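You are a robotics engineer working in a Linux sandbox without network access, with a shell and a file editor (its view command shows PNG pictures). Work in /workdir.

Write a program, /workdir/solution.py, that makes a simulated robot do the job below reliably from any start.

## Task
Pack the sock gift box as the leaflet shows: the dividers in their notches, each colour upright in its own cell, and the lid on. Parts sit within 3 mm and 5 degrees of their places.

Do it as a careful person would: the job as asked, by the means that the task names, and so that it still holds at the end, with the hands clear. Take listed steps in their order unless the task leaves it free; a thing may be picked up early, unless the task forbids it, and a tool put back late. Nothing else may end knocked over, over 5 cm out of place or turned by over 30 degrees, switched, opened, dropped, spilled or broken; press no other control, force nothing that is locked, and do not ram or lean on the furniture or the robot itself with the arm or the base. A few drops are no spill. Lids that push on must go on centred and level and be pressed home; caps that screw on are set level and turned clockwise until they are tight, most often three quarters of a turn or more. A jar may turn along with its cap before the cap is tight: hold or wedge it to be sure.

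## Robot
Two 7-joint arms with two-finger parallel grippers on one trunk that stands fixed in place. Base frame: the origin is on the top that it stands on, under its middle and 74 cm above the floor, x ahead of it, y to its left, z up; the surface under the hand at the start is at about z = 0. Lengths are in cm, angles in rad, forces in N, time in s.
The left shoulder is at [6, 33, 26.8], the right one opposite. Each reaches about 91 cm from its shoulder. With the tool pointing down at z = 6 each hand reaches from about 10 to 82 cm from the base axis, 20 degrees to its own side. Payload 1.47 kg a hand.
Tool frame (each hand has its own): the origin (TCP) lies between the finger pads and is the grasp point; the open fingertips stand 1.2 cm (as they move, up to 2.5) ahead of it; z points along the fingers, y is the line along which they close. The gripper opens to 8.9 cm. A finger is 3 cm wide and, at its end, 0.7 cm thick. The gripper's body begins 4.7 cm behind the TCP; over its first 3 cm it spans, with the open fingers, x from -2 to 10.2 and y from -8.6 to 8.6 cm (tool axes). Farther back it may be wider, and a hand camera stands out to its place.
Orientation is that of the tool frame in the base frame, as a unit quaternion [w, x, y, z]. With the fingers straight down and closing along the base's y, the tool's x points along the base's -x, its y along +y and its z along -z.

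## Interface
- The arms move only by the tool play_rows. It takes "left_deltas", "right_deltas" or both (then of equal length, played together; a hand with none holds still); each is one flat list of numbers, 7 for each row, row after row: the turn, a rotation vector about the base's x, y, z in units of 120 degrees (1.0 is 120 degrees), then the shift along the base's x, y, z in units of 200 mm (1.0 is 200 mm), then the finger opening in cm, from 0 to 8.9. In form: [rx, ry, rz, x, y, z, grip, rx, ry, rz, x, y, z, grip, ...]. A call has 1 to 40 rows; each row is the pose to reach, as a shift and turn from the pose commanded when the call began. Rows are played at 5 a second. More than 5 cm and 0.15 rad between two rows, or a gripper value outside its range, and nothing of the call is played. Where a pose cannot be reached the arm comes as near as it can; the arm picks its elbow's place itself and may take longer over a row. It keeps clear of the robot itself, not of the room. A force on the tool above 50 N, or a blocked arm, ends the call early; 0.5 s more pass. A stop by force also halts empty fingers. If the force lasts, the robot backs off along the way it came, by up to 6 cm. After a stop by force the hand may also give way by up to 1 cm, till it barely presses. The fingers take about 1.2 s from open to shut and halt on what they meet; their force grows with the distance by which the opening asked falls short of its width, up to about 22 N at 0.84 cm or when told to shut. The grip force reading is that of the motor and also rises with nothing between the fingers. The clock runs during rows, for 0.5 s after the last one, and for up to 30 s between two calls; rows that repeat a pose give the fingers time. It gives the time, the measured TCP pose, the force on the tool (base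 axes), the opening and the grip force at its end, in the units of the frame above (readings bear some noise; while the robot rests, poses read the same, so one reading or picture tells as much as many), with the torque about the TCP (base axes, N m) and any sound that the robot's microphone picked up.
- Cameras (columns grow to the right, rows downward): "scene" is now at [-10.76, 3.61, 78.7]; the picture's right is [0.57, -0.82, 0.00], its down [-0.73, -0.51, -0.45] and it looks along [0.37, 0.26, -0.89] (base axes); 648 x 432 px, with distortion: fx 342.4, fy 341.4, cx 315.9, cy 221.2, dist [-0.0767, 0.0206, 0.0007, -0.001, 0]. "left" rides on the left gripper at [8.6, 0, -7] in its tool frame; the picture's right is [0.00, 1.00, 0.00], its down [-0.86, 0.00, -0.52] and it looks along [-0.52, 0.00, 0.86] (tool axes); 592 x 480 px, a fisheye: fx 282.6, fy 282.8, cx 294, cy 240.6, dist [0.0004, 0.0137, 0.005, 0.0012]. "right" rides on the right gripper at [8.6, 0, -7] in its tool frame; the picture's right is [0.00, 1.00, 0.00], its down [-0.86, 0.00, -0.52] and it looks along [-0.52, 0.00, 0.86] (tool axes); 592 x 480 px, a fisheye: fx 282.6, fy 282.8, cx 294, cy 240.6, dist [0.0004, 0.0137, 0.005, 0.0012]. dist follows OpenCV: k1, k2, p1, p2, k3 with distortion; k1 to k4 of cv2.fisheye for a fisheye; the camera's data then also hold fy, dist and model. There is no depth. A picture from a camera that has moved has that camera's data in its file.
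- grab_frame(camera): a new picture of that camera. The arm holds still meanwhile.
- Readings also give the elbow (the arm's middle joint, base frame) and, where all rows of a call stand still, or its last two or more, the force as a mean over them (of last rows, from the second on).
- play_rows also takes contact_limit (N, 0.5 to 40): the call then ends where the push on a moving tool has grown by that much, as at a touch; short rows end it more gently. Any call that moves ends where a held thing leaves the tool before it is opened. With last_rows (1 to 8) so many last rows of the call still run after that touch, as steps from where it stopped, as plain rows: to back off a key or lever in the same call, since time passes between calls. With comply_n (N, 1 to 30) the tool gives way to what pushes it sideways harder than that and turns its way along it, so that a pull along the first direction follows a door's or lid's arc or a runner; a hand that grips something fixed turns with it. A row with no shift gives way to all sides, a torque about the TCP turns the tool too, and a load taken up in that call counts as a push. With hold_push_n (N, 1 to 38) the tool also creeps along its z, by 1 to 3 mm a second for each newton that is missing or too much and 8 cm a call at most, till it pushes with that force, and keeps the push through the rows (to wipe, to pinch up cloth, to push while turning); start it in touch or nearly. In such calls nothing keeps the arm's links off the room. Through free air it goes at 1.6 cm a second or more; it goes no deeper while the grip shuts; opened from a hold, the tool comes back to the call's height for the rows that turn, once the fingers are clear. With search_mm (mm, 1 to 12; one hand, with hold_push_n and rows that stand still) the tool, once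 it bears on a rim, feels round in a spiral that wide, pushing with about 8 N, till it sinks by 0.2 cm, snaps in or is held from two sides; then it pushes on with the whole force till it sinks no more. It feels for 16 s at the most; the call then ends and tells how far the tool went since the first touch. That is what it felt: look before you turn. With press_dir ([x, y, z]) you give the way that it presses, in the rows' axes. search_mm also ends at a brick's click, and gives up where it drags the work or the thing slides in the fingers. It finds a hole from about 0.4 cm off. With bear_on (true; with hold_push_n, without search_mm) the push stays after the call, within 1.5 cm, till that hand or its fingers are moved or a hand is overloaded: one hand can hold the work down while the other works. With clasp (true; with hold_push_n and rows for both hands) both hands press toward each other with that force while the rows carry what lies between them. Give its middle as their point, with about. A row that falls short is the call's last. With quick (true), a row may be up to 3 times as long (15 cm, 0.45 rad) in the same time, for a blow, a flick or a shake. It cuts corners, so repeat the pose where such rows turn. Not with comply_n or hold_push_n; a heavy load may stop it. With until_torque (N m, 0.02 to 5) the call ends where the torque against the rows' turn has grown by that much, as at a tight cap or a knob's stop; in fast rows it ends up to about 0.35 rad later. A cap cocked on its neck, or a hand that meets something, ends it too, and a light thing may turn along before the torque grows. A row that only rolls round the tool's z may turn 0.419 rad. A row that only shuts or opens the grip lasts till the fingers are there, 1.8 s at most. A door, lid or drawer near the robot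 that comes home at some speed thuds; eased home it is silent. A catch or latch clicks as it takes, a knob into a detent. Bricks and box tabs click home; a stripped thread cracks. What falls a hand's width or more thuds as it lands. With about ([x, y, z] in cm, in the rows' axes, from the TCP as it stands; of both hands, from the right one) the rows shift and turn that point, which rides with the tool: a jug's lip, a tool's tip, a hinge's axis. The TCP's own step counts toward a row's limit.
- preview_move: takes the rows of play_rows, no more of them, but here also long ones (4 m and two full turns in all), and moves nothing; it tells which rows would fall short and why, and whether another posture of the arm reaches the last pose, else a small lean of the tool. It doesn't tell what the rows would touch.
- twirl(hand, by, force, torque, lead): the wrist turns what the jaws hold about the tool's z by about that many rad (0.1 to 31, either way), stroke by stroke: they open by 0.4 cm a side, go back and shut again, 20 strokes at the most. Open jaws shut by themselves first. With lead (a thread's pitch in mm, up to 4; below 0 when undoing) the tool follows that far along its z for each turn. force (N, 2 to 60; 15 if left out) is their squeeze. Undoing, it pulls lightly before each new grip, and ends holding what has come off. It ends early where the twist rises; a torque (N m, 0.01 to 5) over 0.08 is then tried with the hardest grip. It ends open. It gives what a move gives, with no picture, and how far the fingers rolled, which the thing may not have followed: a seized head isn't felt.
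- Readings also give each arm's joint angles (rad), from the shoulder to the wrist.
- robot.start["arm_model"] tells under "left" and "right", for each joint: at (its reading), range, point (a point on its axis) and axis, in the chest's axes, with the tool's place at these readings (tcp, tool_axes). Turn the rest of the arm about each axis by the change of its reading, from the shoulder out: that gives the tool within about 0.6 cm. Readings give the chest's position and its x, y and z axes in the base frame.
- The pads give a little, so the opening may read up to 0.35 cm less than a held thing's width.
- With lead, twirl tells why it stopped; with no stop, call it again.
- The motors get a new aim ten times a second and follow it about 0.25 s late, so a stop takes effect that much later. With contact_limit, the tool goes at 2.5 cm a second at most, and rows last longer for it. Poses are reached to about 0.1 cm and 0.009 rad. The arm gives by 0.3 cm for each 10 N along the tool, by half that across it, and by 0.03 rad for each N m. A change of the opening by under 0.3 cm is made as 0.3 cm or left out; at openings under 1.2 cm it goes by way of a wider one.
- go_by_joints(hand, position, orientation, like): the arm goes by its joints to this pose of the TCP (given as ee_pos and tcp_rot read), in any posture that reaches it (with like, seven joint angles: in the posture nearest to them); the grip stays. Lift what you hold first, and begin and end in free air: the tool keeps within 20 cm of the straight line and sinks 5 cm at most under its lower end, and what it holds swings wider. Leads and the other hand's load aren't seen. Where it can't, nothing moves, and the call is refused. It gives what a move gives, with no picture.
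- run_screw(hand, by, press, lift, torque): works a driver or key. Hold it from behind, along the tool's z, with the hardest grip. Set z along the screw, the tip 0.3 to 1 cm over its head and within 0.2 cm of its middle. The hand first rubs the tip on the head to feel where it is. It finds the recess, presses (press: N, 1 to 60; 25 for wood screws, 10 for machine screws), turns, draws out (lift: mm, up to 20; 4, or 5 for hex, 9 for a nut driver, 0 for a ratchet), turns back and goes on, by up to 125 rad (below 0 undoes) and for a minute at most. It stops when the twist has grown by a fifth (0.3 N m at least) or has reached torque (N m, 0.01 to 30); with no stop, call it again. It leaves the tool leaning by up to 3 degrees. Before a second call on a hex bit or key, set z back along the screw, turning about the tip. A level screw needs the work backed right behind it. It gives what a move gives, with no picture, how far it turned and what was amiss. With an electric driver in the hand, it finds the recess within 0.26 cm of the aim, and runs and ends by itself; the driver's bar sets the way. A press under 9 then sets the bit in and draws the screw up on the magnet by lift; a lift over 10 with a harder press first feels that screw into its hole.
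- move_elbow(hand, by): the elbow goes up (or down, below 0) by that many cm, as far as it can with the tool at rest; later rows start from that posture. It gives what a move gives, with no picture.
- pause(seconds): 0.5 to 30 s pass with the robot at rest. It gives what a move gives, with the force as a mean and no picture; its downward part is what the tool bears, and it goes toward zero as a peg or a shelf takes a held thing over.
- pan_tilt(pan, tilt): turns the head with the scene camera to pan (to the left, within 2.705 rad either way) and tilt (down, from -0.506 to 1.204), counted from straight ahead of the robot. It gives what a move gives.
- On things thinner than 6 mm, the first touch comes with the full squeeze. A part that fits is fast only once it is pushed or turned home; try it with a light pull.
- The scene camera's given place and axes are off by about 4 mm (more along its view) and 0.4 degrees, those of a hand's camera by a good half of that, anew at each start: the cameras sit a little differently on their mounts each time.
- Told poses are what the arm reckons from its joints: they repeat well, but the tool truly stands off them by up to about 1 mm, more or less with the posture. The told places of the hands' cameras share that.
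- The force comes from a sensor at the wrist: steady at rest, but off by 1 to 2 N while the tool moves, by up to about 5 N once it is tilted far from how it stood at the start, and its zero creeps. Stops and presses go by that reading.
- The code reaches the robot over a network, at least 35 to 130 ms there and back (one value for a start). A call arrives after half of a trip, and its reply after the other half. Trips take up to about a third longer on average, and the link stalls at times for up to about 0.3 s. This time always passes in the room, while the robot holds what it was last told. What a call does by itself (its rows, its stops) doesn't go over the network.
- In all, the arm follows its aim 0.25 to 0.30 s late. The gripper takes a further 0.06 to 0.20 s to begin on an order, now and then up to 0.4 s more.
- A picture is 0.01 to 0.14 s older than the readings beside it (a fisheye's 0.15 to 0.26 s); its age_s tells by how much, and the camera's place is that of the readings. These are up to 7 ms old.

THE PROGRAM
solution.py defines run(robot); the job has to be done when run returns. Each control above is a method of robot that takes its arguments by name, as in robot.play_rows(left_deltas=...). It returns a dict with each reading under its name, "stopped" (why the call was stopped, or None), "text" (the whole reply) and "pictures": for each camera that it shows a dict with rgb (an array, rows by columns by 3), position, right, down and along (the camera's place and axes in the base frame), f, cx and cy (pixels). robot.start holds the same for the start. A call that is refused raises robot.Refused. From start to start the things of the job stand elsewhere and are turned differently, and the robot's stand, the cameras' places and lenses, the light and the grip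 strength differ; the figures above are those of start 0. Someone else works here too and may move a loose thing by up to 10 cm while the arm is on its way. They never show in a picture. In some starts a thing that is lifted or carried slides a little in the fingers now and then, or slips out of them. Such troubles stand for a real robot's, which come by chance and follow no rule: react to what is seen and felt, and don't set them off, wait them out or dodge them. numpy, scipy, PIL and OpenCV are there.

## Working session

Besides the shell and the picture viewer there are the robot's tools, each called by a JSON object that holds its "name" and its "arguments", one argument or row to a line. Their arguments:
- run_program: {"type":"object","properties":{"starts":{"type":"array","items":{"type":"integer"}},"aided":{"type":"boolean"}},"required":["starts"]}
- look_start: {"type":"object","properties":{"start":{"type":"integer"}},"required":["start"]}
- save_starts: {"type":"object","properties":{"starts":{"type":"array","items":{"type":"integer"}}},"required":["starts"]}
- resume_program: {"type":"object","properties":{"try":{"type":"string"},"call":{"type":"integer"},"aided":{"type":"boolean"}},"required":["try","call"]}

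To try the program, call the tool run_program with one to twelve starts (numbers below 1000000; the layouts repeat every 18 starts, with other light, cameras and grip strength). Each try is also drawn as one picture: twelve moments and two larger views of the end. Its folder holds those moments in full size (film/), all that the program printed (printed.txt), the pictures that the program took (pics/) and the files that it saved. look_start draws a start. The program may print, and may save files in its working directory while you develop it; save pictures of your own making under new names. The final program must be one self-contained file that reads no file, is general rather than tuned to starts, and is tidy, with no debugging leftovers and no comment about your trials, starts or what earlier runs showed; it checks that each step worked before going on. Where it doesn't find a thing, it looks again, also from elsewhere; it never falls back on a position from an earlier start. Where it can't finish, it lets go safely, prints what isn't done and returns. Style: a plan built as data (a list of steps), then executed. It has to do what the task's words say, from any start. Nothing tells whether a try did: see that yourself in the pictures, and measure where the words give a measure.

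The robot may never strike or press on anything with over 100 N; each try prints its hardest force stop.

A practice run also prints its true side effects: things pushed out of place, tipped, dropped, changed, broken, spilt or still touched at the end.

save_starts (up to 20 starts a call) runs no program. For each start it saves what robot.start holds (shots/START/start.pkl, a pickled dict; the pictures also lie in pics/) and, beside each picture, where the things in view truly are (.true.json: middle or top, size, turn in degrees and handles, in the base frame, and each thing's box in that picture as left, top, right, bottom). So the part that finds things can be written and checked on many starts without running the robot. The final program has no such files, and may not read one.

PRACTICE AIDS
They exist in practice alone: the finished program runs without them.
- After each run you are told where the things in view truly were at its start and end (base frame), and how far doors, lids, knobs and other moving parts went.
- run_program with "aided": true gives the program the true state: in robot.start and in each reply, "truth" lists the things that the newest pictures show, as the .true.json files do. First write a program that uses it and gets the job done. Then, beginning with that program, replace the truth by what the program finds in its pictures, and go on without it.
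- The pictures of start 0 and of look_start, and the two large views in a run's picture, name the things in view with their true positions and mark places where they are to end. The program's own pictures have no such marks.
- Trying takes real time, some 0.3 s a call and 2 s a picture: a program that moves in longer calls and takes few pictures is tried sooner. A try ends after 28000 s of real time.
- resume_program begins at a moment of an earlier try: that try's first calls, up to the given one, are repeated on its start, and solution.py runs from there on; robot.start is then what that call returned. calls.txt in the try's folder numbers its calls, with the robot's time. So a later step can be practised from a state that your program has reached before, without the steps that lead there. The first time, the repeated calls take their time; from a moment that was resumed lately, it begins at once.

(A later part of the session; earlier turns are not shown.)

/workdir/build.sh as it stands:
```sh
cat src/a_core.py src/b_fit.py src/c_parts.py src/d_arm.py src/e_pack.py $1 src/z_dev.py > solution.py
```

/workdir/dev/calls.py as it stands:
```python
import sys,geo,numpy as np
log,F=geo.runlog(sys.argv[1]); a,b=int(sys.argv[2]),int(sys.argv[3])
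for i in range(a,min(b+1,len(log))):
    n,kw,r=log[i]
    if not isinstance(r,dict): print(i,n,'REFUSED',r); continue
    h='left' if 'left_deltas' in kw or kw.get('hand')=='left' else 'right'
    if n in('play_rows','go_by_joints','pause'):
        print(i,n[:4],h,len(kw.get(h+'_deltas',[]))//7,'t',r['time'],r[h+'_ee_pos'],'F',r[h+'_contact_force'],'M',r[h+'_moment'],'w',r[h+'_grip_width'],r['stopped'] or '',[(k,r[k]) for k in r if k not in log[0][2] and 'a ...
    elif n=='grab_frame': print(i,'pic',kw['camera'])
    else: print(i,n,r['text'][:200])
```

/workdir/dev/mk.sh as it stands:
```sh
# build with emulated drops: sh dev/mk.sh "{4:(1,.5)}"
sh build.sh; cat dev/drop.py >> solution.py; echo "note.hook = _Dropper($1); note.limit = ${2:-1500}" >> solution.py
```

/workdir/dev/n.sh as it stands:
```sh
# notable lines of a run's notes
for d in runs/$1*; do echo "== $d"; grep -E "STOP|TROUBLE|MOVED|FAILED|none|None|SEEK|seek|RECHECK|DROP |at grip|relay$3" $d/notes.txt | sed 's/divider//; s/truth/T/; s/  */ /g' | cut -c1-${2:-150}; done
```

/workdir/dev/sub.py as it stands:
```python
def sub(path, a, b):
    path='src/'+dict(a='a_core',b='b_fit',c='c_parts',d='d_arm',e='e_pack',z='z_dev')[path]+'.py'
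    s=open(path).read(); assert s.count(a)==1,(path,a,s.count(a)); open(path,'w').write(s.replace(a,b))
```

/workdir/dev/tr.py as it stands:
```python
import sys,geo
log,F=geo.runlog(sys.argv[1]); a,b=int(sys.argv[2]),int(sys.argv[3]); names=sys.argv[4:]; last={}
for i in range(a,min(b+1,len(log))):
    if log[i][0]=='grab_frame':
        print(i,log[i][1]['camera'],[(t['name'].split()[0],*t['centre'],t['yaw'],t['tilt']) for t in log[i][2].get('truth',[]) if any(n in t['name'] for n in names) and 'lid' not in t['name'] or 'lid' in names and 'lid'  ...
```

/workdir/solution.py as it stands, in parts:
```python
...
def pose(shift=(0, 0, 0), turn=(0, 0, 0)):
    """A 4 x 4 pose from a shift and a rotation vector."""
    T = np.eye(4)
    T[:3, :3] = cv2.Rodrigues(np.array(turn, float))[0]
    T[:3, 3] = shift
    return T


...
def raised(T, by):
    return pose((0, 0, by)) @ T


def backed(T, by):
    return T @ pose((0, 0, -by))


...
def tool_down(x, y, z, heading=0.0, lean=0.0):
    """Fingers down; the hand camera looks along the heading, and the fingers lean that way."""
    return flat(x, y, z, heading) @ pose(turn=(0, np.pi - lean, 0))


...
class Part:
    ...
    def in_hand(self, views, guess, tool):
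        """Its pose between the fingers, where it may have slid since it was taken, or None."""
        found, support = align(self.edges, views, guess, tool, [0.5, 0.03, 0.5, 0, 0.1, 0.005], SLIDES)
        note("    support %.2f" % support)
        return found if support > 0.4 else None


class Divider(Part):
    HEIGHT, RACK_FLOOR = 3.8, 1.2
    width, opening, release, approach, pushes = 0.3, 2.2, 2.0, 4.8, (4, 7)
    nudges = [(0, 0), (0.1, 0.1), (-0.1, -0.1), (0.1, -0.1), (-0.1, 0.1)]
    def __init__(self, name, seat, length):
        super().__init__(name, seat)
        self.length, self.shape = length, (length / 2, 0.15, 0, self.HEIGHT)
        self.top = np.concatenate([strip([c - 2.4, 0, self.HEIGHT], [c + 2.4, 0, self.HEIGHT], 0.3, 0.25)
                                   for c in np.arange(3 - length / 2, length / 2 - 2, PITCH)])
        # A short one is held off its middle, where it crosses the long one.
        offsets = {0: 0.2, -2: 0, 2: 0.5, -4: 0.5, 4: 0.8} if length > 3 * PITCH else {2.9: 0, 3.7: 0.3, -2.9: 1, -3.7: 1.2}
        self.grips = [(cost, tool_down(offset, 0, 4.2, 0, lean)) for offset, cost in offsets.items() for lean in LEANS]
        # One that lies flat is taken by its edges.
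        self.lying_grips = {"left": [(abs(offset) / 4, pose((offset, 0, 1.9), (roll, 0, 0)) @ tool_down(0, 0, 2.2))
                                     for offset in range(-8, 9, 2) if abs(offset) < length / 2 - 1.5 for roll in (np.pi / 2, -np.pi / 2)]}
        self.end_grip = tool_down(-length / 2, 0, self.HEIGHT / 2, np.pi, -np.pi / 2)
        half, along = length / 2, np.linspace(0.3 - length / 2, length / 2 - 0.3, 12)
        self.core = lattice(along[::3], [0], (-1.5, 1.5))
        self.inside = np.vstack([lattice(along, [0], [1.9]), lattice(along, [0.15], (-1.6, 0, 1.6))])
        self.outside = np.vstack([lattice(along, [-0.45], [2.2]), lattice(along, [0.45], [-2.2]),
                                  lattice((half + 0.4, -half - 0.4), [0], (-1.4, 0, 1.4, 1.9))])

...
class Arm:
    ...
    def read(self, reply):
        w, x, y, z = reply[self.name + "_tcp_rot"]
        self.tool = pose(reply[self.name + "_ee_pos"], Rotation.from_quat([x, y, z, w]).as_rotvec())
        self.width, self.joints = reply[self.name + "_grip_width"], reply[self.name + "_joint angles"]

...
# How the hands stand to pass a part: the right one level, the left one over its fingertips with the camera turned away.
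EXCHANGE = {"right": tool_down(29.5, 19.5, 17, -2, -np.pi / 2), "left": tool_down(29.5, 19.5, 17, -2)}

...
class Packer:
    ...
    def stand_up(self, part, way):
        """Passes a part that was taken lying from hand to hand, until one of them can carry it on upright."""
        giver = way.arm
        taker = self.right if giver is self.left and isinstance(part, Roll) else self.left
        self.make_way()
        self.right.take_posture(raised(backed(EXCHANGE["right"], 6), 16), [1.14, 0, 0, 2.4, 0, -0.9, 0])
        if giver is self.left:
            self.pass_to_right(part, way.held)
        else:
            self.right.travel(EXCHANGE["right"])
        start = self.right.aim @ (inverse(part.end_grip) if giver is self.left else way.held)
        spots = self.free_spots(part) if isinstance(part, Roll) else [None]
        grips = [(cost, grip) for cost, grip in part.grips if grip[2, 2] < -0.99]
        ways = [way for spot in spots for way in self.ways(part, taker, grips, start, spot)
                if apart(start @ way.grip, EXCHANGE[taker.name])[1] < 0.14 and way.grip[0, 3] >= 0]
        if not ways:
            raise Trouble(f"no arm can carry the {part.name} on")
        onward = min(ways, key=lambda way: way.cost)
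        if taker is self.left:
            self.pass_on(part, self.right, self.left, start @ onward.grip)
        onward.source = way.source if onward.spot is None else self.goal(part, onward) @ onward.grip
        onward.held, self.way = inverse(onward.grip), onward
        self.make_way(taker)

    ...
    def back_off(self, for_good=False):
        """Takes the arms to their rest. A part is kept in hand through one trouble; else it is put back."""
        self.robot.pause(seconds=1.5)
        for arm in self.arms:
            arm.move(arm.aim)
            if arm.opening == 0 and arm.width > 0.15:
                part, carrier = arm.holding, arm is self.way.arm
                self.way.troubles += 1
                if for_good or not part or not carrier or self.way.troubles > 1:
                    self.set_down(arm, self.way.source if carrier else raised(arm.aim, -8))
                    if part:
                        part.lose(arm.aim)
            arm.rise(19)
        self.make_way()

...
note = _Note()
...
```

View /workdir/out/z.png

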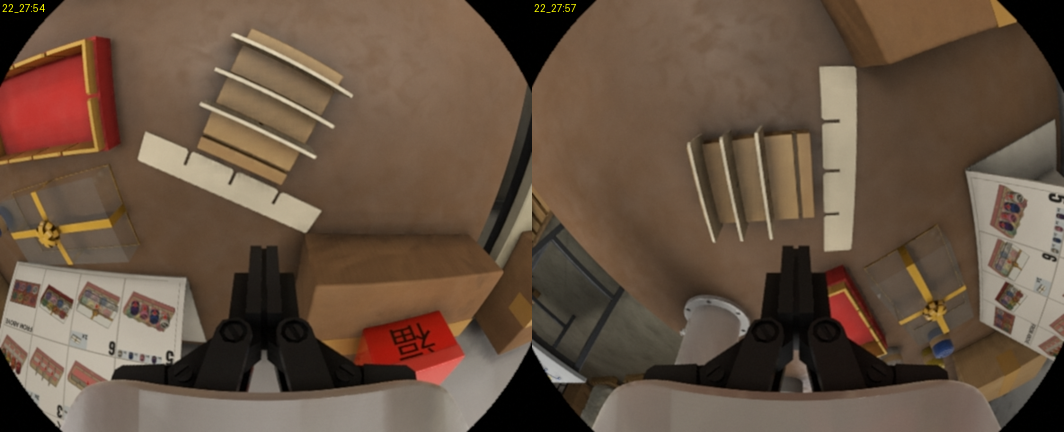

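```bash
cd /workdir && python - <<'E'
exec(open('dev/sub.py').read())
sub('e','''EXCHANGE = {"right": tool_down(29.5, 19.5, 17, -2, -np.pi / 2), "left": tool_down(29.5, 19.5, 17, -2)}''','''EXCHANGE = {"right": tool_down(29.5, 19.5, 24, -2, -np.pi / 2), "left": tool_down(29.5, 19.5, 24, -2)}''')
sub('e','raised(backed(EXCHANGE["right"], 6), 16)','raised(backed(EXCHANGE["right"], 6), 9)')
sub('e','''                part, carrier = arm.holding, arm is self.way.arm
                self.way.troubles += 1
''','''                part, carrier = arm.holding, self.way is not None and arm is self.way.arm
                if carrier:
                    self.way.troubles += 1
''')
sub('c','''        self.lying_grips = {"left": [(abs(offset) / 4, pose((offset, 0, 1.9), (roll, 0, 0)) @ tool_down(0, 0, 2.2))
                                     for offset in range(-8, 9, 2) if abs(offset) < length / 2 - 1.5 for roll in (np.pi / 2, -np.pi / 2)]}''',
'''        self.lying_grips = {"left": [(cost, pose((part * length, 0, 1.9), (roll, 0, 0)) @ tool_down(0, 0, 2.2))
                                     for part, cost in {0: 0, 0.36: 1, -0.36: 1, 0.18: 2, -0.18: 2}.items()
                                     for roll in (np.pi / 2, -np.pi / 2)]}''')
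sub('c','''        note("    support %.2f" % support)
        return found if support > 0.4 else None

    def edges(self, view, T):
        """The top edge''','''        note("    support %.2f" % support)
        if abs(found[2, 2]) < 0.24:
            found = backed(backed(found, -self.HEIGHT / 2) @ pose(turn=(np.arctan(found[2, 2] / found[2, 1]), 0, 0)), self.HEIGHT / 2)
        return found if support > 0.4 else None

    def edges(self, view, T):
        """The top edge''')
E
cat dev/drop.py; sh dev/mk.sh "[(range(4,12),4,.3),([12],1,.4)]" 1500; python -c "import ast;ast.parse(open('solution.py').read())"
```

```text
# ---- development only: emulated drops
class _Dropper:
    """groups: list of (indices to choose from, how many, share of drops that come in the lift)"""
    def __init__(s, groups): s.groups, s.plan, s.n, s.last = groups, None, 0, None
    def __call__(s, r, name, kw):
        if s.plan is None:
            g = np.random.default_rng(int(abs(r.start['left_ee_pos'][0] * 1000 + r.start['right_ee_pos'][1] * 77777)) + int(r.start['pictures']['scene']['rgb'].sum()))
            s.plan = {int(i): ((0, g.uniform(.65, 1)) if g.random() < p else (1, g.uniform(.05, .95))) for idx, n, p in s.groups for i in g.choice(idx, n, False)}
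            note('DROPS', s.plan)
        if name != 'play_rows': return None
        p = note.packer
        for arm in p.arms:
            key = arm.name + '_deltas'
            if key in kw and arm.holding:
                i = p.parts.index(arm.holding)
                if s.last is not p.way: s.last, s.n = p.way, -1
                s.n += 1
                if i in s.plan and s.n >= s.plan[i][0]:
                    rows = np.reshape(kw[key], (-1, 7)).copy()
                    k = int(s.plan.pop(i)[1] * (len(rows) - 3))
                    rows = rows[:k + 3]; rows[k:, 6] = min(arm.width + 2.5, 8.9)
                    r.play_rows(**{key: rows.ravel().tolist()})
                    r.pause(seconds=1)
                    rep = r.play_rows(**{key: [0, 0, 0, 0, 0, 0, 0] * 2})
                    note('DROP', arm.holding.name, s.n, k, rep[arm.name + '_ee_pos'])
                    return rep
```

{"name": "run_program", "arguments": {
  "starts": [20,21,22,23],
  "aided": true
}}

```text
start 20: the program ran to its end; ended at 581 s after 345 calls; force stops 0; side effects: none; picture: runs/023_start20/film.png
truly, at the start (base frame, cm): sock box middle [22.9, 26.6, 2.2], turned -79.0 degrees; long divider middle [37.7, 56.5, 3.1], turned -90.0 degrees; short divider middle [27.5, 56.5, 3.1], turned -90.0 degrees; short divider middle [30.9, 56.5, 3.1], turned -90.0 degrees; short divider middle [34.3, 56.5, 3.1], turned -90.0 degrees; red sock roll middle [39.7, -10.8, 3.1], turned -105.0 degrees; orange sock roll middle [25.5, -13.0, 3.1], turned -80.0 degrees; yellow sock roll middle [40.3, -2.3, 3.1], turned 14.0 degrees; green sock roll middle [16.9, 8.9, 3.1], turned 74.0 degrees; white sock roll middle [30.4, 7.5, 3.1], turned 98.0 degrees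; blue sock roll middle [38.8, 6.5, 3.1], turned 161.0 degrees; pink sock roll middle [11.8, -1.3, 3.1], turned -153.0 degrees; purple sock roll middle [23.6, -4.4, 3.1], turned -151.0 degrees; sock box lid middle [42.3, 26.2, 3.2], turned -93.0 degrees; leaflet middle [62.4, 25.0, 13.3], turned -90.0 degrees; slotted block middle [32.6, 56.5, 1.2], turned -90.0 degrees
truly, at the end (base frame, cm): sock box middle [23.7, 26.5, 2.2], turned -78.0 degrees; long divider middle [23.8, 26.5, 2.3], turned 102.0 degrees; short divider middle [23.5, 56.8, 0.2], turned -90.0 degrees; short divider middle [23.8, 26.5, 2.3], turned -168.0 degrees; short divider middle [25.0, 20.8, 2.3], turned -168.0 degrees; red sock roll middle [39.7, -10.8, 3.1], turned -105.0 degrees; orange sock roll middle [25.5, -13.0, 3.1], turned -80.0 degrees; yellow sock roll middle [40.3, -2.3, 3.1], turned 14.0 degrees; green sock roll middle [16.9, 8.9, 3.1], turned 74.0 degrees; white sock roll middle [30.4, 7.5, 3.1], turned 98.0 degrees; blue sock roll middle [38.8, 6.5, 3.1], turned 161.0 degrees; pink sock roll middle [11.8, -1.3, 3.1], turned -153.0 degrees; purple sock roll middle [23.6, -4.4, 3.1], turned -151.0 degrees; sock box lid middle [42.3, 26.2, 3.2], turned -93.0 degrees; slotted block middle [32.6, 56.5, 1.2], turned -90.0 degrees; taped stock carton middle [58.0, -26.0, 6.5], turned -88.0 degrees
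FAILED
cpu 26

start 21: the program ran to its end; ended at 1028 s after 511 calls; force stops 0; side effects: none; picture: runs/023_start21/film.png
truly, at the start (base frame, cm): sock box middle [23.2, 15.5, 2.2], turned -95.0 degrees; long divider middle [35.4, 44.6, 3.1], turned -92.0 degrees; short divider middle [25.2, 44.9, 3.1], turned -92.0 degrees; short divider middle [28.6, 44.8, 3.1], turned -92.0 degrees; short divider middle [32.0, 44.7, 3.1], turned -92.0 degrees; red sock roll middle [37.0, -20.8, 3.1], turned -75.0 degrees; orange sock roll middle [9.0, -8.1, 3.1], turned -51.0 degrees; yellow sock roll middle [40.1, -12.4, 3.1], turned 22.0 degrees; green sock roll middle [21.1, -2.5, 3.1], turned 43.0 degrees; white sock roll middle [29.9, -1.4, 3.1], turned 96.0 degrees; blue sock roll middle [42.1, -1.3, 3.1], turned 170.0 degrees; pink sock roll middle [21.4, -12.9, 3.1], turned 169.0 degrees; purple sock roll middle [30.0, -12.8, 3.1], turned -115.0 degrees; sock box lid middle [40.4, 17.7, 3.2], turned -91.0 degrees; slotted block middle [30.3, 44.7, 1.2], turned -92.0 degrees; leaflet middle [60.6, 12.4, 13.3], turned -90.0 degrees
truly, at the end (base frame, cm): sock box middle [22.3, 15.2, 2.2], turned -95.0 degrees; long divider middle [22.3, 15.2, 2.3], turned 85.0 degrees; short divider middle [22.8, 20.9, 2.3], turned 175.0 degrees; short divider middle [22.3, 15.1, 2.3], turned 175.0 degrees; short divider middle [21.8, 9.5, 2.3], turned 175.0 degrees; red sock roll middle [25.9, 23.5, 3.5], turned -35.0 degrees; orange sock roll middle [25.4, 17.7, 3.5], turned -10.0 degrees; yellow sock roll middle [25.0, 12.0, 3.5], turned 53.0 degrees; green sock roll middle [24.5, 6.2, 3.5], turned 37.0 degrees; white sock roll middle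 [20.0, 24.0, 3.5], turned 105.0 degrees; blue sock roll middle [19.7, 18.2, 3.5], turned 166.0 degrees; pink sock roll middle [19.2, 12.5, 3.5], turned -166.0 degrees; purple sock roll middle [18.7, 6.7, 3.5], turned -89.0 degrees; sock box lid middle [22.3, 15.2, 6.2], turned -95.0 degrees; taped stock carton middle [58.0, -36.0, 6.5], turned -88.0 degrees; slotted block middle [30.4, 44.7, 1.2], turned -91.0 degrees
cpu 40

start 22: the program ran to its end; ended at 1219 s after 580 calls; force stops 0; side effects: none; picture: runs/023_start22/film.png
truly, at the start (base frame, cm): sock box middle [25.5, 20.0, 2.2], turned -90.0 degrees; long divider middle [23.4, 45.3, 3.1], turned -72.0 degrees; short divider middle [13.7, 42.2, 3.1], turned -72.0 degrees; short divider middle [17.0, 43.2, 3.1], turned -72.0 degrees; short divider middle [20.2, 44.3, 3.1], turned -72.0 degrees; red sock roll middle [30.4, -15.7, 3.1], turned -75.0 degrees; orange sock roll middle [21.1, -14.2, 3.1], turned -61.0 degrees; yellow sock roll middle [45.9, -3.4, 3.1], turned -8.0 degrees; green sock roll middle [11.8, 1.7, 3.1], turned 17.0 degrees; white sock roll middle [26.4, 2.1, 3.1], turned 125.0 degrees; blue sock roll middle [44.6, 8.3, 3.1], turned 142.0 degrees; pink sock roll middle [21.8, -5.9, 3.1], turned -171.0 degrees; purple sock roll middle [35.1, -8.0, 3.1], turned -114.0 degrees; sock box lid middle [42.2, 27.2, 3.2], turned -97.0 degrees; leaflet middle [62.6, 16.7, 13.3], turned -90.0 degrees; slotted block middle [18.6, 43.7, 1.2], turned -72.0 degrees
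truly, at the end (base frame, cm): sock box middle [24.5, 19.5, 2.2], turned -89.0 degrees; long divider middle [24.5, 19.5, 2.3], turned -89.0 degrees; short divider middle [24.5, 19.5, 2.3], turned -179.0 degrees; short divider middle [24.5, 25.3, 2.3], turned -179.0 degrees; short divider middle [24.7, 13.7, 2.3], turned -179.0 degrees; red sock roll middle [27.3, 28.2, 3.5], turned -44.0 degrees; orange sock roll middle [27.5, 22.4, 3.5], turned -35.0 degrees; yellow sock roll middle [27.5, 16.6, 3.5], turned -28.0 degrees; green sock roll middle [27.6, 10.9, 3.5], turned -27.0 degrees; white sock roll middle [21.4, 28.2, 3.5], turned 140.0 degrees; blue sock roll middle [21.5, 22.4, 3.5], turned 171.0 degrees; pink sock roll middle [21.6, 16.6, 3.5], turned -155.0 degrees; purple sock roll middle [21.7, 10.8, 3.5], turned -75.0 degrees; sock box lid middle [24.5, 19.4, 6.2], turned -89.0 degrees; slotted block middle [18.6, 43.7, 1.2], turned -72.0 degrees; taped stock carton middle [58.0, -31.0, 6.5], turned -88.0 degrees
cpu 52

start 23: the program ran to its end; ended at 1000 s after 492 calls; force stops 0; side effects: none; picture: runs/023_start23/film.png
truly, at the start (base frame, cm): sock box middle [26.6, 31.3, 2.2], turned -91.0 degrees; long divider middle [38.3, 61.4, 3.1], turned -87.0 degrees; short divider middle [28.1, 60.9, 3.1], turned -87.0 degrees; short divider middle [31.5, 61.0, 3.1], turned -87.0 degrees; short divider middle [34.9, 61.2, 3.1], turned -87.0 degrees; red sock roll middle [34.5, -4.4, 3.1], turned -105.0 degrees; orange sock roll middle [24.3, -4.9, 3.1], turned -23.0 degrees; yellow sock roll middle [47.5, 3.9, 3.1], turned -15.0 degrees; green sock roll middle [10.6, 15.4, 3.1], turned 30.0 degrees; white sock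 roll middle [26.8, 11.7, 3.1], turned 98.0 degrees; blue sock roll middle [40.7, 13.7, 3.1], turned 123.0 degrees; pink sock roll middle [15.9, 3.2, 3.1], turned 155.0 degrees; purple sock roll middle [37.0, 5.3, 3.1], turned -126.0 degrees; sock box lid middle [42.5, 32.0, 3.2], turned -90.0 degrees; taped stock carton middle [58.0, -21.0, 6.5], turned -88.0 degrees; slotted block middle [33.2, 61.1, 1.2], turned -87.0 degrees
truly, at the end (base frame, cm): sock box middle [25.6, 31.8, 2.2], turned -90.0 degrees; long divider middle [25.6, 31.8, 2.3], turned -90.0 degrees; short divider middle [25.6, 37.5, 2.3], turned -180.0 degrees; short divider middle [25.7, 31.7, 2.3], turned -179.0 degrees; short divider middle [25.7, 25.9, 2.3], turned 1.0 degrees; red sock roll middle [28.4, 40.5, 3.5], turned -16.0 degrees; orange sock roll middle [28.5, 34.8, 3.5], turned -8.0 degrees; yellow sock roll middle [28.6, 28.8, 3.5], turned 15.0 degrees; green sock roll middle [28.5, 23.2, 3.5], turned 86.0 degrees; white sock roll middle [34.9, 12.3, 3.1], turned -73.0 degrees; blue sock roll middle [40.7, 13.7, 3.1], turned 123.0 degrees; pink sock roll middle [15.9, 3.2, 3.1], turned 155.0 degrees; purple sock roll middle [36.9, 5.2, 3.1], turned -126.0 degrees; sock box lid middle [42.3, 31.7, 3.2], turned -90.0 degrees; slotted block middle [33.1, 61.1, 1.2], turned -88.0 degrees; taped stock carton middle [58.0, -21.0, 6.5], turned -88.0 degrees
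FAILED
cpu 49
```

```bash
cd /workdir && sh dev/n.sh 023 170 "|SLIP|leant"
```

```text
== runs/023_start20
143 STOPPED in entry [-0. 0.02 0.47] 3.240151469821339
155 STOPPED in entry [0.01 0.01 0.54] 3.307982832668894
165 STOPPED in entry [ 0.52 0.1 -0.05] 2.724890058899878
179 STOPPED in entry [0.66 0.08 0.08] 2.8514016963989954
190 STOPPED in entry [ 0.32 -0. 0.31] 2.51344585974167
190 TROUBLE the short does not go in
218 seek 0.87 7368
218 SEEK short [27.52 59.38 17.28] (([23.52, 56.78, 0.1 ]), 90) T [([23.5, 56.8, 0.2], -90.0, 90)]
222 short left cost 0.6 relay
226 TROUBLE the fingers met something on the way to the short 
247 seek 0.94 5897
247 SEEK short [21.62 56.78 0.1 ] (([23.54, 56.79, 0.16]), 90) T [([23.5, 56.8, 0.2], -90.0, 90)]
251 short left cost 0.5 relay
255 TROUBLE the fingers met something on the way to the short 
275 seek 0.94 5974
275 SEEK short [21.64 56.78 0.16] (([23.55, 56.78, 0.12]), 90) T [([23.5, 56.8, 0.2], -90.0, 90)]
279 short left cost 1.5 relay
283 TROUBLE the fingers met something on the way to the short 
303 seek 0.94 5841
303 SEEK short [21.65 56.77 0.12] (([23.54, 56.77, 0.1 ]), 90) T [([23.5, 56.8, 0.2], -90.0, 90)]
307 short left cost 1.6 relay
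311 TROUBLE the fingers met something on the way to the short 
332 seek 0.94 5901
332 SEEK short [21.64 56.76 0.1 ] (([23.54, 56.77, 0.13]), 90) T [([23.5, 56.8, 0.2], -90.0, 90)]
336 short left cost 1.5 relay
340 TROUBLE the fingers met something on the way to the short 
340 FAILED pack ['short ']
== runs/023_start21
189 DROP orange 1 3 [15.57, 5.49, 14.3]
190 SLIP orange right [15.57 5.49 14.3 ]
190 TROUBLE the orange slipped from the fingers
204 SEEK orange [15.57 5.49 14.3 ] (([10.28, 0.08, 3.1 ]), 0) T [([10.3, 0.2, 3.1], -65.0, 0)]
238 DROP yellow 1 2 [36.42, -2.14, 14.28]
239 SLIP yellow right [36.42 -2.14 14.28]
239 TROUBLE the yellow slipped from the fingers
256 SEEK yellow [36.42 -2.14 14.28] (([39.28, -8.48, 3.1 ]), 0) T [([39.3, -8.4, 3.1], 29.0, 0)]
313 DROP white 1 2 [27.74, 9.89, 14.29]
314 SLIP white right [27.74 9.89 14.29]
314 TROUBLE the white slipped from the fingers
331 SEEK white [27.74 9.89 14.29] (([31. , 4.4, 3.1]), 0) T [([31.0, 4.6, 3.1], 80.0, 0)]
364 DROP blue 1 2 [34.85, 7.84, 14.3]
365 SLIP blue right [34.85 7.84 14.3 ]
365 TROUBLE the blue slipped from the fingers
382 SEEK blue [34.85 7.84 14.3 ] (([39.73, 3.06, 3.1 ]), 0) T [([39.7, 3.2, 3.1], 172.0, 0)]
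458 DROP lid 1 6 [22.31, 15.09, 14.28]
459 SLIP lid left [22.31 15.09 14.28]
459 TROUBLE the lid slipped from the fingers
467 check None
478 seek 0.79 912
478 SEEK lid [22.31 15.09 14.28] (([29.89, 14.41, 5.91]), 30) T [([29.9, 14.5, 6.0], -95.0, 30)]
== runs/023_start22
176 DROP orange 1 9 [27.69, 19.1, 14.28]
177 SLIP orange right [27.69 19.1 14.28]
177 TROUBLE the orange slipped from the fingers
184 check None
195 seek 0.49 799
195 SEEK orange [27.69 19.1 14.28] (([28.08, 10.51, 4.67]), 48) T [([27.6, 10.6, 5.4], -41.0, 49)]
200 orange left cost 2.8 relay
247 DROP yellow 1 8 [29.75, 15.16, 14.32]
248 SLIP yellow right [29.75 15.16 14.32]
248 TROUBLE the yellow slipped from the fingers
256 check None
267 SEEK yellow [29.75 15.16 14.32] (([35.53, 10.63, 3.1 ]), 0) T [([35.5, 10.6, 3.1], -58.0, 0)]
342 DROP blue 1 8 [21.76, 22.39, 13.97]
343 SLIP blue left [21.76 22.39 13.97]
343 TROUBLE the blue slipped from the fingers
362 seek 0.68 2811
362 SEEK blue [21.76 22.39 13.97] (([21.34, 22.82, 5.14]), 35) T [([21.3, 22.9, 5.6], 176.0, 37)]
367 blue right cost 3.5 relay
382 check None
436 DROP purple 1 1 [31.62, -0.56, 14.3]
437 SLIP purple right [31.62 -0.56 14.3 ]
437 TROUBLE the purple slipped from the fingers
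456 SEEK purple [31.62 -0.56 14.3 ] (([34.83, -5.86, 3.1 ]), 0) T [([34.8, -5.7, 3.1], -105.0, 0)]
478 RECHECK red
478 RECHECK white
496 SEEK white [21.53 28.07 0.4 ] (([21.51, 28.5 , 3.5 ]), 0) T [([21.5, 28.5, 3.5], 140.0, 0)]
527 DROP lid 0 6 [42.14, 27.24, 14.7]
528 SLIP lid left [42.14 27.24 14.7 ]
528 TROUBLE the lid slipped from the fingers
547 SEEK lid [42.14 27.24 14.7 ] (([42.37, 27.2 , 3.19]), 0) T [([42.4, 27.2, 3.2], -96.0, 0)]
== runs/023_start23
162 red right cost 0.0 relay
168 DROP red 0 6 [34.39, -4.35, 12.81]
169 SLIP red right [34.39 -4.35 12.81]
169 TROUBLE the red slipped from the fingers
184 SEEK red [34.39 -4.35 12.81] (([34.45, -4.38, 3.1 ]), 0) T [([34.5, -4.5, 3.1], -105.0, 0)]
199 red right cost 0.0 relay
296 DROP green 1 4 [22.89, 18.31, 14.28]
297 SLIP green left [22.89 18.31 14.28]
297 TROUBLE the green slipped from the fingers
314 SEEK green [22.89 18.31 14.28] (([18.78, 17.37, 3.1 ]), 0) T [([18.6, 17.1, 3.1], 55.0, 0)]
346 DROP white 1 4 [29.27, 29.93, 14.32]
347 SLIP white left [29.27 29.93 14.32]
347 TROUBLE the white slipped from the fingers
365 seek 0.53 5919
365 SEEK white [29.27 29.93 14.32] (([50.04, 37.45, 3.39]), 40) T [([34.5, 12.8, 3.1], -68.0, 180)]
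370 white left cost 10.1 relay
374 TROUBLE the fingers met something on the way to the white
382 SEEK white [51.32 35.94 1. ] None T []
389 TROUBLE the white is not where it was
407 seek 0.71 9968
407 SEEK white [34. 13. 0.] (([34.01, 13.53, 3.49]), 27) T [([34.5, 12.8, 3.1], -68.0, 180)]
414 white right cost 1.8 relay
421 TROUBLE the grip on the white was 5.52 cm wide
438 seek 0.72 10732
438 SEEK white [33.47 14.85 0.74] (([34.22, 13.37, 6.82]), 10) T [([34.6, 13.1, 3.1], -67.0, 180)]
444 white left cost 0.4 relay
451 TROUBLE the grip on the white was 0.0 cm wide
469 seek 0.70 9851
469 SEEK white [34.68 13.07 3.77] (([34.75, 12.55, 3.51]), 25) T [([35.3, 11.9, 3.1], -71.0, 180)]
474 white right cost 3.6 relay
481 TROUBLE the grip on the white was 5.76 cm wide
481 FAILED pack ['white']
```

```bash
cd /workdir && awk '$1>=96 && $1<=192' runs/023_start20/notes.txt | cut -c1-170; python dev/calls.py 23_20 134 166 j | cut -c1-250 | sed 's/stopped in row \([0-9]*\).*\[/STOP \1 [/'; python dev/tr.py 23_20 130 190 short box | cut -c1-250
```

```text
96 short divider left cost 0.0 
108     support 0.77
108   in hand [-0.04  0.05  0.07] -0.5 err [ 0.03  0.1  -0.04] tilt 0 vs 0.3
120     support 0.93
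120   check (([ 0.  , -0.05,  0.06]), 'err [-0.06  0.1   0.06] tilt 0 vs 0.3')
125 short divider left cost 0.1 
137     support 0.75
137   SLID [-0.09  0.05  1.66] -0.5 err [ 0.02  0.11 -0.07] tilt 1 vs 0.7
140     support 0.77
140   SLID [-0.07  0.04  1.68] -0.3 err [-0.03  0.1  -0.07] tilt 1 vs 0.3
143   STOPPED in entry [-0.    0.02  0.47] 3.240151469821339
146     support 0.42
146   SLID [0.02 0.04 0.81] -6.6 err [0.16 0.1  0.47] tilt 1 vs 6.7
149     support 0.77
149   SLID [-0.09  0.03  1.66] -0.3 err [ 0.02  0.09 -0.05] tilt 7 vs 6.5
152     support 0.80
152   SLID [-0.11  0.04  1.64] -0.4 err [ 0.02  0.03 -0.01] tilt 0 vs 0.2
155   STOPPED in entry [0.01 0.01 0.54] 3.307982832668894
158     support 0.76
158   SLID [-0.29  0.04  1.62] -0.0 err [0.2  0.09 0.  ] tilt 0 vs 0.4
161     support 0.79
161   SLID [-0.05  0.04  1.61] -0.2 err [ 0.04  0.01 -0.01] tilt 1 vs 0.1
165   STOPPED in entry [ 0.52  0.1  -0.05] 2.724890058899878
168     support 0.55
168   SLID [-0.03  0.04  1.17] -4.2 err [0.07 0.08 0.26] tilt 0 vs 4.2
171     support 0.80
171   SLID [-0.05  0.05  1.61] -0.3 err [-0.05  0.03 -0.02] tilt 4 vs 4.0
174     support 0.77
174   SLID [-0.08  0.04  1.61] -0.7 err [-0.02  0.03 -0.03] tilt 0 vs 0.4
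179   STOPPED in entry [0.66 0.08 0.08] 2.8514016963989954
182     support 0.76
182   SLID [-0.1   0.03  1.6 ] -0.6 err [ 0.03  0.06 -0.01] tilt 0 vs 0.6
185     support 0.79
185   SLID [-0.09  0.03  1.63] 0.0 err [-0.03  0.04 -0.03] tilt 1 vs 0.5
190   STOPPED in entry [ 0.32 -0.    0.31] 2.51344585974167
190 TROUBLE the short divider does not go in
134 play left 11 t 271.3 [27.46, 59.38, 13.14] F [-0.3, 0.6, -0.1] M [-0.1, -0.05, -0.01] w 0.29   [1.267, -0.403, -1.929, 2.129, 2.662, -0.923, 1.182]
135 play left 16 t 275.1 [25.56, 32.99, 9.43] F [-0.3, 0.0, -0.2] M [-0.01, -0.05, 0.0] w 0.29   [1.216, -0.401, -0.979, 2.702, 2.639, -0.733, 0.859]
136 pic left
137 pic right
138 play left 5 t 277.1 [25.56, 32.92, 11.11] F [-0.4, 0.0, -0.3] M [0.0, -0.07, -0.01] w 0.29   [1.19, -0.449, -0.934, 2.679, 2.648, -0.808, 0.859]
139 pic left
140 pic right
141 play left 4 t 278.9 [24.88, 32.76, 11.84] F [-0.4, 0.2, -0.1] M [-0.03, -0.04, -0.02] w 0.29   [1.021, -0.571, -0.639, 2.803, 2.559, -0.792, 1.051]
142 play left 18 t 282.6 [24.89, 32.82, 9.51] F [-0.4, -0.3, 0.3] M [0.04, -0.05, 0.0] w 0.29  [('left hand out of reach, approached as far as the arm can', "row 16 (row 16: the arm would meet the robot's body; short by 0.5 cm and 0.0 rad)")] [1.025,
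143 play left 5 t 283.6 [24.89, 32.81, 9.52] F [-0.3, -0.1, 0.3] M [0.01, -0.04, 0.0] w 0.29  [('left hand out of reach, approached as far as the arm can', "row 2 (row 2: the arm would meet the robot's body; short by 0.3 cm and 0.0 rad)")] [1.026, -0
144 play left 6 t 285.4 [25.55, 32.97, 9.4] F [-0.5, -0.5, 0.1] M [0.05, -0.08, 0.0] w 0.29   [1.201, -0.387, -0.97, 2.698, 2.656, -0.728, 0.833]
145 pic left
146 pic right
147 play left 5 t 287.4 [25.72, 32.95, 10.17] F [-0.4, 0.3, -0.3] M [-0.05, -0.07, 0.0] w 0.29   [1.452, -0.361, -1.267, 2.587, 2.73, -0.827, 0.721]
148 pic left
149 pic right
150 play left 5 t 289.4 [25.47, 32.91, 11.03] F [-0.3, 0.4, 0.0] M [-0.07, -0.05, 0.0] w 0.29   [1.196, -0.443, -0.93, 2.681, 2.646, -0.806, 0.867]
151 pic left
152 pic right
153 play left 4 t 291.2 [24.82, 32.63, 11.79] F [-0.4, 0.3, -0.3] M [-0.05, -0.06, -0.01] w 0.29   [1.021, -0.574, -0.623, 2.812, 2.555, -0.789, 1.072]
154 play left 18 t 293.0 [24.77, 32.64, 11.07] F [-0.9, 0.0, -0.1] M [0.04, -0.11, -0.03] w 0.29 stopped in row 6 (left hand): the force on the tool changed by as much as was asked; the commanded pose now lies on the row's line, as far along as the t
155 play left 14 t 295.8 [24.81, 32.64, 9.55] F [-0.7, 0.1, 0.3] M [-0.04, -0.1, -0.01] w 0.29  [('left hand out of reach, approached as far as the arm can', "row 11 (row 11: the arm would meet the robot's body; short by 0.3 cm and 0.0 rad)")] [1.023
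156 play left 6 t 297.5 [25.58, 32.87, 9.41] F [-0.5, -0.2, -0.2] M [0.02, -0.08, 0.0] w 0.29   [1.211, -0.386, -0.981, 2.693, 2.662, -0.728, 0.831]
157 pic left
158 pic right
159 play left 5 t 299.6 [25.35, 32.82, 11.01] F [-0.4, 0.4, 0.0] M [-0.07, -0.06, -0.01] w 0.29   [1.168, -0.431, -0.906, 2.684, 2.663, -0.798, 0.862]
160 pic left
161 pic right
162 play left 4 t 301.4 [24.91, 32.8, 11.71] F [-0.5, 0.2, -0.1] M [-0.04, -0.08, -0.02] w 0.29   [0.998, -0.562, -0.614, 2.81, 2.562, -0.78, 1.056]
163 play left 18 t 305.9 [24.96, 32.85, 8.94] F [-0.4, 0.4, 0.2] M [-0.08, -0.06, -0.01] w 0.29   [1.21, -0.571, -0.784, 2.876, 2.381, -0.733, 1.281]
164 play left 5 t 306.9 [24.98, 32.84, 8.95] F [-0.3, 0.5, 0.2] M [-0.1, -0.05, -0.01] w 0.29  [('left hand out of reach, approached as far as the arm can', "row 2 (row 2: the arm would meet the robot's body; short by 0.4 cm and 0.0 rad)")] [1.21, -0
165 play left 4 t 307.9 [24.97, 32.84, 8.94] F [-0.4, 0.5, 0.3] M [-0.09, -0.06, -0.01] w 0.29  [('left hand out of reach, approached as far as the arm can', "row 2 (row 2: the arm would meet the robot's body; short by 0.4 cm and 0.0 rad)")] [1.21, -
166 play left 6 t 309.6 [25.92, 32.94, 9.44] F [-0.2, -0.2, 0.1] M [0.02, -0.04, -0.01] w 0.29   [1.398, -0.522, -1.087, 2.712, 2.484, -0.806, 1.054]
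132 left [('sock', 23.8, 26.7, 2.2, -79.0, 0), ('short', 27.5, 56.5, 3.1, -90.0, 0), ('short', 23.9, 26.6, 2.3, -169.0, 0), ('short', 24.9, 21.0, 2.3, -169.0, 0)]
136 left [('sock', 23.8, 26.7, 2.2, -79.0, 0), ('short', 22.8, 32.4, 5.5, -169.0, 1), ('short', 23.9, 26.6, 2.3, -169.0, 0), ('short', 24.9, 21.0, 2.3, -169.0, 0)]
137 right [('sock', 23.8, 26.7, 2.2, -79.0, 0), ('short', 22.8, 32.4, 5.5, -169.0, 1), ('short', 23.9, 26.6, 2.3, -169.0, 0), ('short', 24.9, 21.0, 2.3, -169.0, 0)]
139 left [('sock', 23.8, 26.7, 2.2, -79.0, 0), ('short', 22.8, 32.3, 7.2, -169.0, 1), ('short', 23.9, 26.6, 2.3, -169.0, 0), ('short', 24.9, 21.0, 2.3, -169.0, 0)]
140 right [('sock', 23.8, 26.7, 2.2, -79.0, 0), ('short', 22.8, 32.3, 7.2, -169.0, 1), ('short', 23.9, 26.6, 2.3, -169.0, 0), ('short', 24.9, 21.0, 2.3, -169.0, 0)]
145 left [('sock', 23.8, 26.6, 2.2, -79.0, 0), ('short', 22.8, 32.4, 5.4, -169.0, 1), ('short', 23.9, 26.6, 2.3, -169.0, 0), ('short', 24.9, 20.9, 2.3, -169.0, 0)]
146 right [('sock', 23.8, 26.6, 2.2, -79.0, 0), ('short', 22.8, 32.4, 5.5, -169.0, 1), ('short', 23.9, 26.6, 2.3, -169.0, 0), ('short', 24.9, 20.9, 2.3, -169.0, 0)]
148 left [('sock', 23.8, 26.6, 2.2, -79.0, 0), ('short', 22.5, 32.3, 6.6, -169.0, 7), ('short', 23.9, 26.6, 2.3, -169.0, 0), ('short', 24.9, 20.9, 2.3, -169.0, 0)]
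149 right [('sock', 23.8, 26.6, 2.2, -79.0, 0), ('short', 22.5, 32.3, 6.6, -169.0, 7), ('short', 23.9, 26.6, 2.3, -169.0, 0), ('short', 24.9, 20.9, 2.3, -169.0, 0)]
151 left [('sock', 23.8, 26.6, 2.2, -79.0, 0), ('short', 22.7, 32.4, 7.1, -169.0, 0), ('short', 23.9, 26.6, 2.3, -169.0, 0), ('short', 24.9, 20.9, 2.3, -169.0, 0)]
152 right [('sock', 23.8, 26.6, 2.2, -79.0, 0), ('short', 22.7, 32.4, 7.1, -169.0, 0), ('short', 23.9, 26.6, 2.3, -169.0, 0), ('short', 24.9, 20.9, 2.3, -169.0, 0)]
157 left [('sock', 23.8, 26.6, 2.2, -79.0, 0), ('short', 22.8, 32.3, 5.5, -169.0, 0), ('short', 23.9, 26.5, 2.3, -169.0, 0), ('short', 25.0, 20.9, 2.3, -169.0, 0)]
158 right [('sock', 23.8, 26.6, 2.2, -79.0, 0), ('short', 22.8, 32.3, 5.5, -169.0, 0), ('short', 23.9, 26.5, 2.3, -169.0, 0), ('short', 25.0, 20.9, 2.3, -169.0, 0)]
160 left [('sock', 23.8, 26.6, 2.2, -79.0, 0), ('short', 22.5, 32.3, 7.1, -168.0, 1), ('short', 23.9, 26.5, 2.3, -169.0, 0), ('short', 25.0, 20.9, 2.3, -169.0, 0)]
161 right [('sock', 23.8, 26.6, 2.2, -79.0, 0), ('short', 22.5, 32.3, 7.1, -168.0, 1), ('short', 23.9, 26.5, 2.3, -169.0, 0), ('short', 25.0, 20.9, 2.3, -169.0, 0)]
167 left [('sock', 23.8, 26.6, 2.2, -79.0, 0), ('short', 23.2, 32.4, 5.5, -169.0, 0), ('short', 23.9, 26.6, 2.3, -169.0, 0), ('short', 25.0, 20.9, 2.3, -169.0, 0)]
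168 right [('sock', 23.8, 26.6, 2.2, -79.0, 0), ('short', 23.1, 32.4, 5.5, -169.0, 0), ('short', 23.9, 26.6, 2.3, -169.0, 0), ('short', 25.0, 20.9, 2.3, -169.0, 0)]
170 left [('sock', 23.8, 26.6, 2.2, -79.0, 0), ('short', 22.8, 32.3, 6.9, -168.0, 4), ('short', 23.9, 26.6, 2.3, -169.0, 0), ('short', 25.0, 20.9, 2.3, -168.0, 0)]
171 right [('sock', 23.8, 26.6, 2.2, -79.0, 0), ('short', 22.8, 32.3, 6.9, -168.0, 4), ('short', 23.9, 26.6, 2.3, -169.0, 0), ('short', 25.0, 20.9, 2.3, -168.0, 0)]
173 left [('sock', 23.8, 26.6, 2.2, -79.0, 0), ('short', 22.9, 32.4, 7.1, -168.0, 0), ('short', 23.9, 26.6, 2.3, -169.0, 0), ('short', 25.0, 20.9, 2.3, -168.0, 0)]
174 right [('sock', 23.8, 26.6, 2.2, -79.0, 0), ('short', 22.9, 32.4, 7.1, -168.0, 0), ('short', 23.9, 26.6, 2.3, -169.0, 0), ('short', 25.0, 20.9, 2.3, -168.0, 0)]
181 left [('sock', 23.8, 26.6, 2.2, -78.0, 0), ('short', 23.2, 32.4, 5.4, -168.0, 0), ('short', 23.9, 26.6, 2.3, -168.0, 0), ('short', 25.0, 20.9, 2.3, -168.0, 0)]
182 right [('sock', 23.8, 26.6, 2.2, -78.0, 0), ('short', 23.2, 32.4, 5.4, -168.0, 0), ('short', 23.9, 26.6, 2.3, -168.0, 0), ('short', 25.0, 20.9, 2.3, -168.0, 0)]
184 left [('sock', 23.8, 26.6, 2.2, -78.0, 0), ('short', 23.0, 32.4, 7.1, -168.0, 1), ('short', 23.9, 26.6, 2.3, -168.0, 0), ('short', 25.0, 20.9, 2.3, -168.0, 0)]
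185 right [('sock', 23.8, 26.6, 2.2, -78.0, 0), ('short', 23.0, 32.4, 7.1, -168.0, 1), ('short', 23.9, 26.6, 2.3, -168.0, 0), ('short', 25.0, 20.9, 2.3, -168.0, 0)]
```

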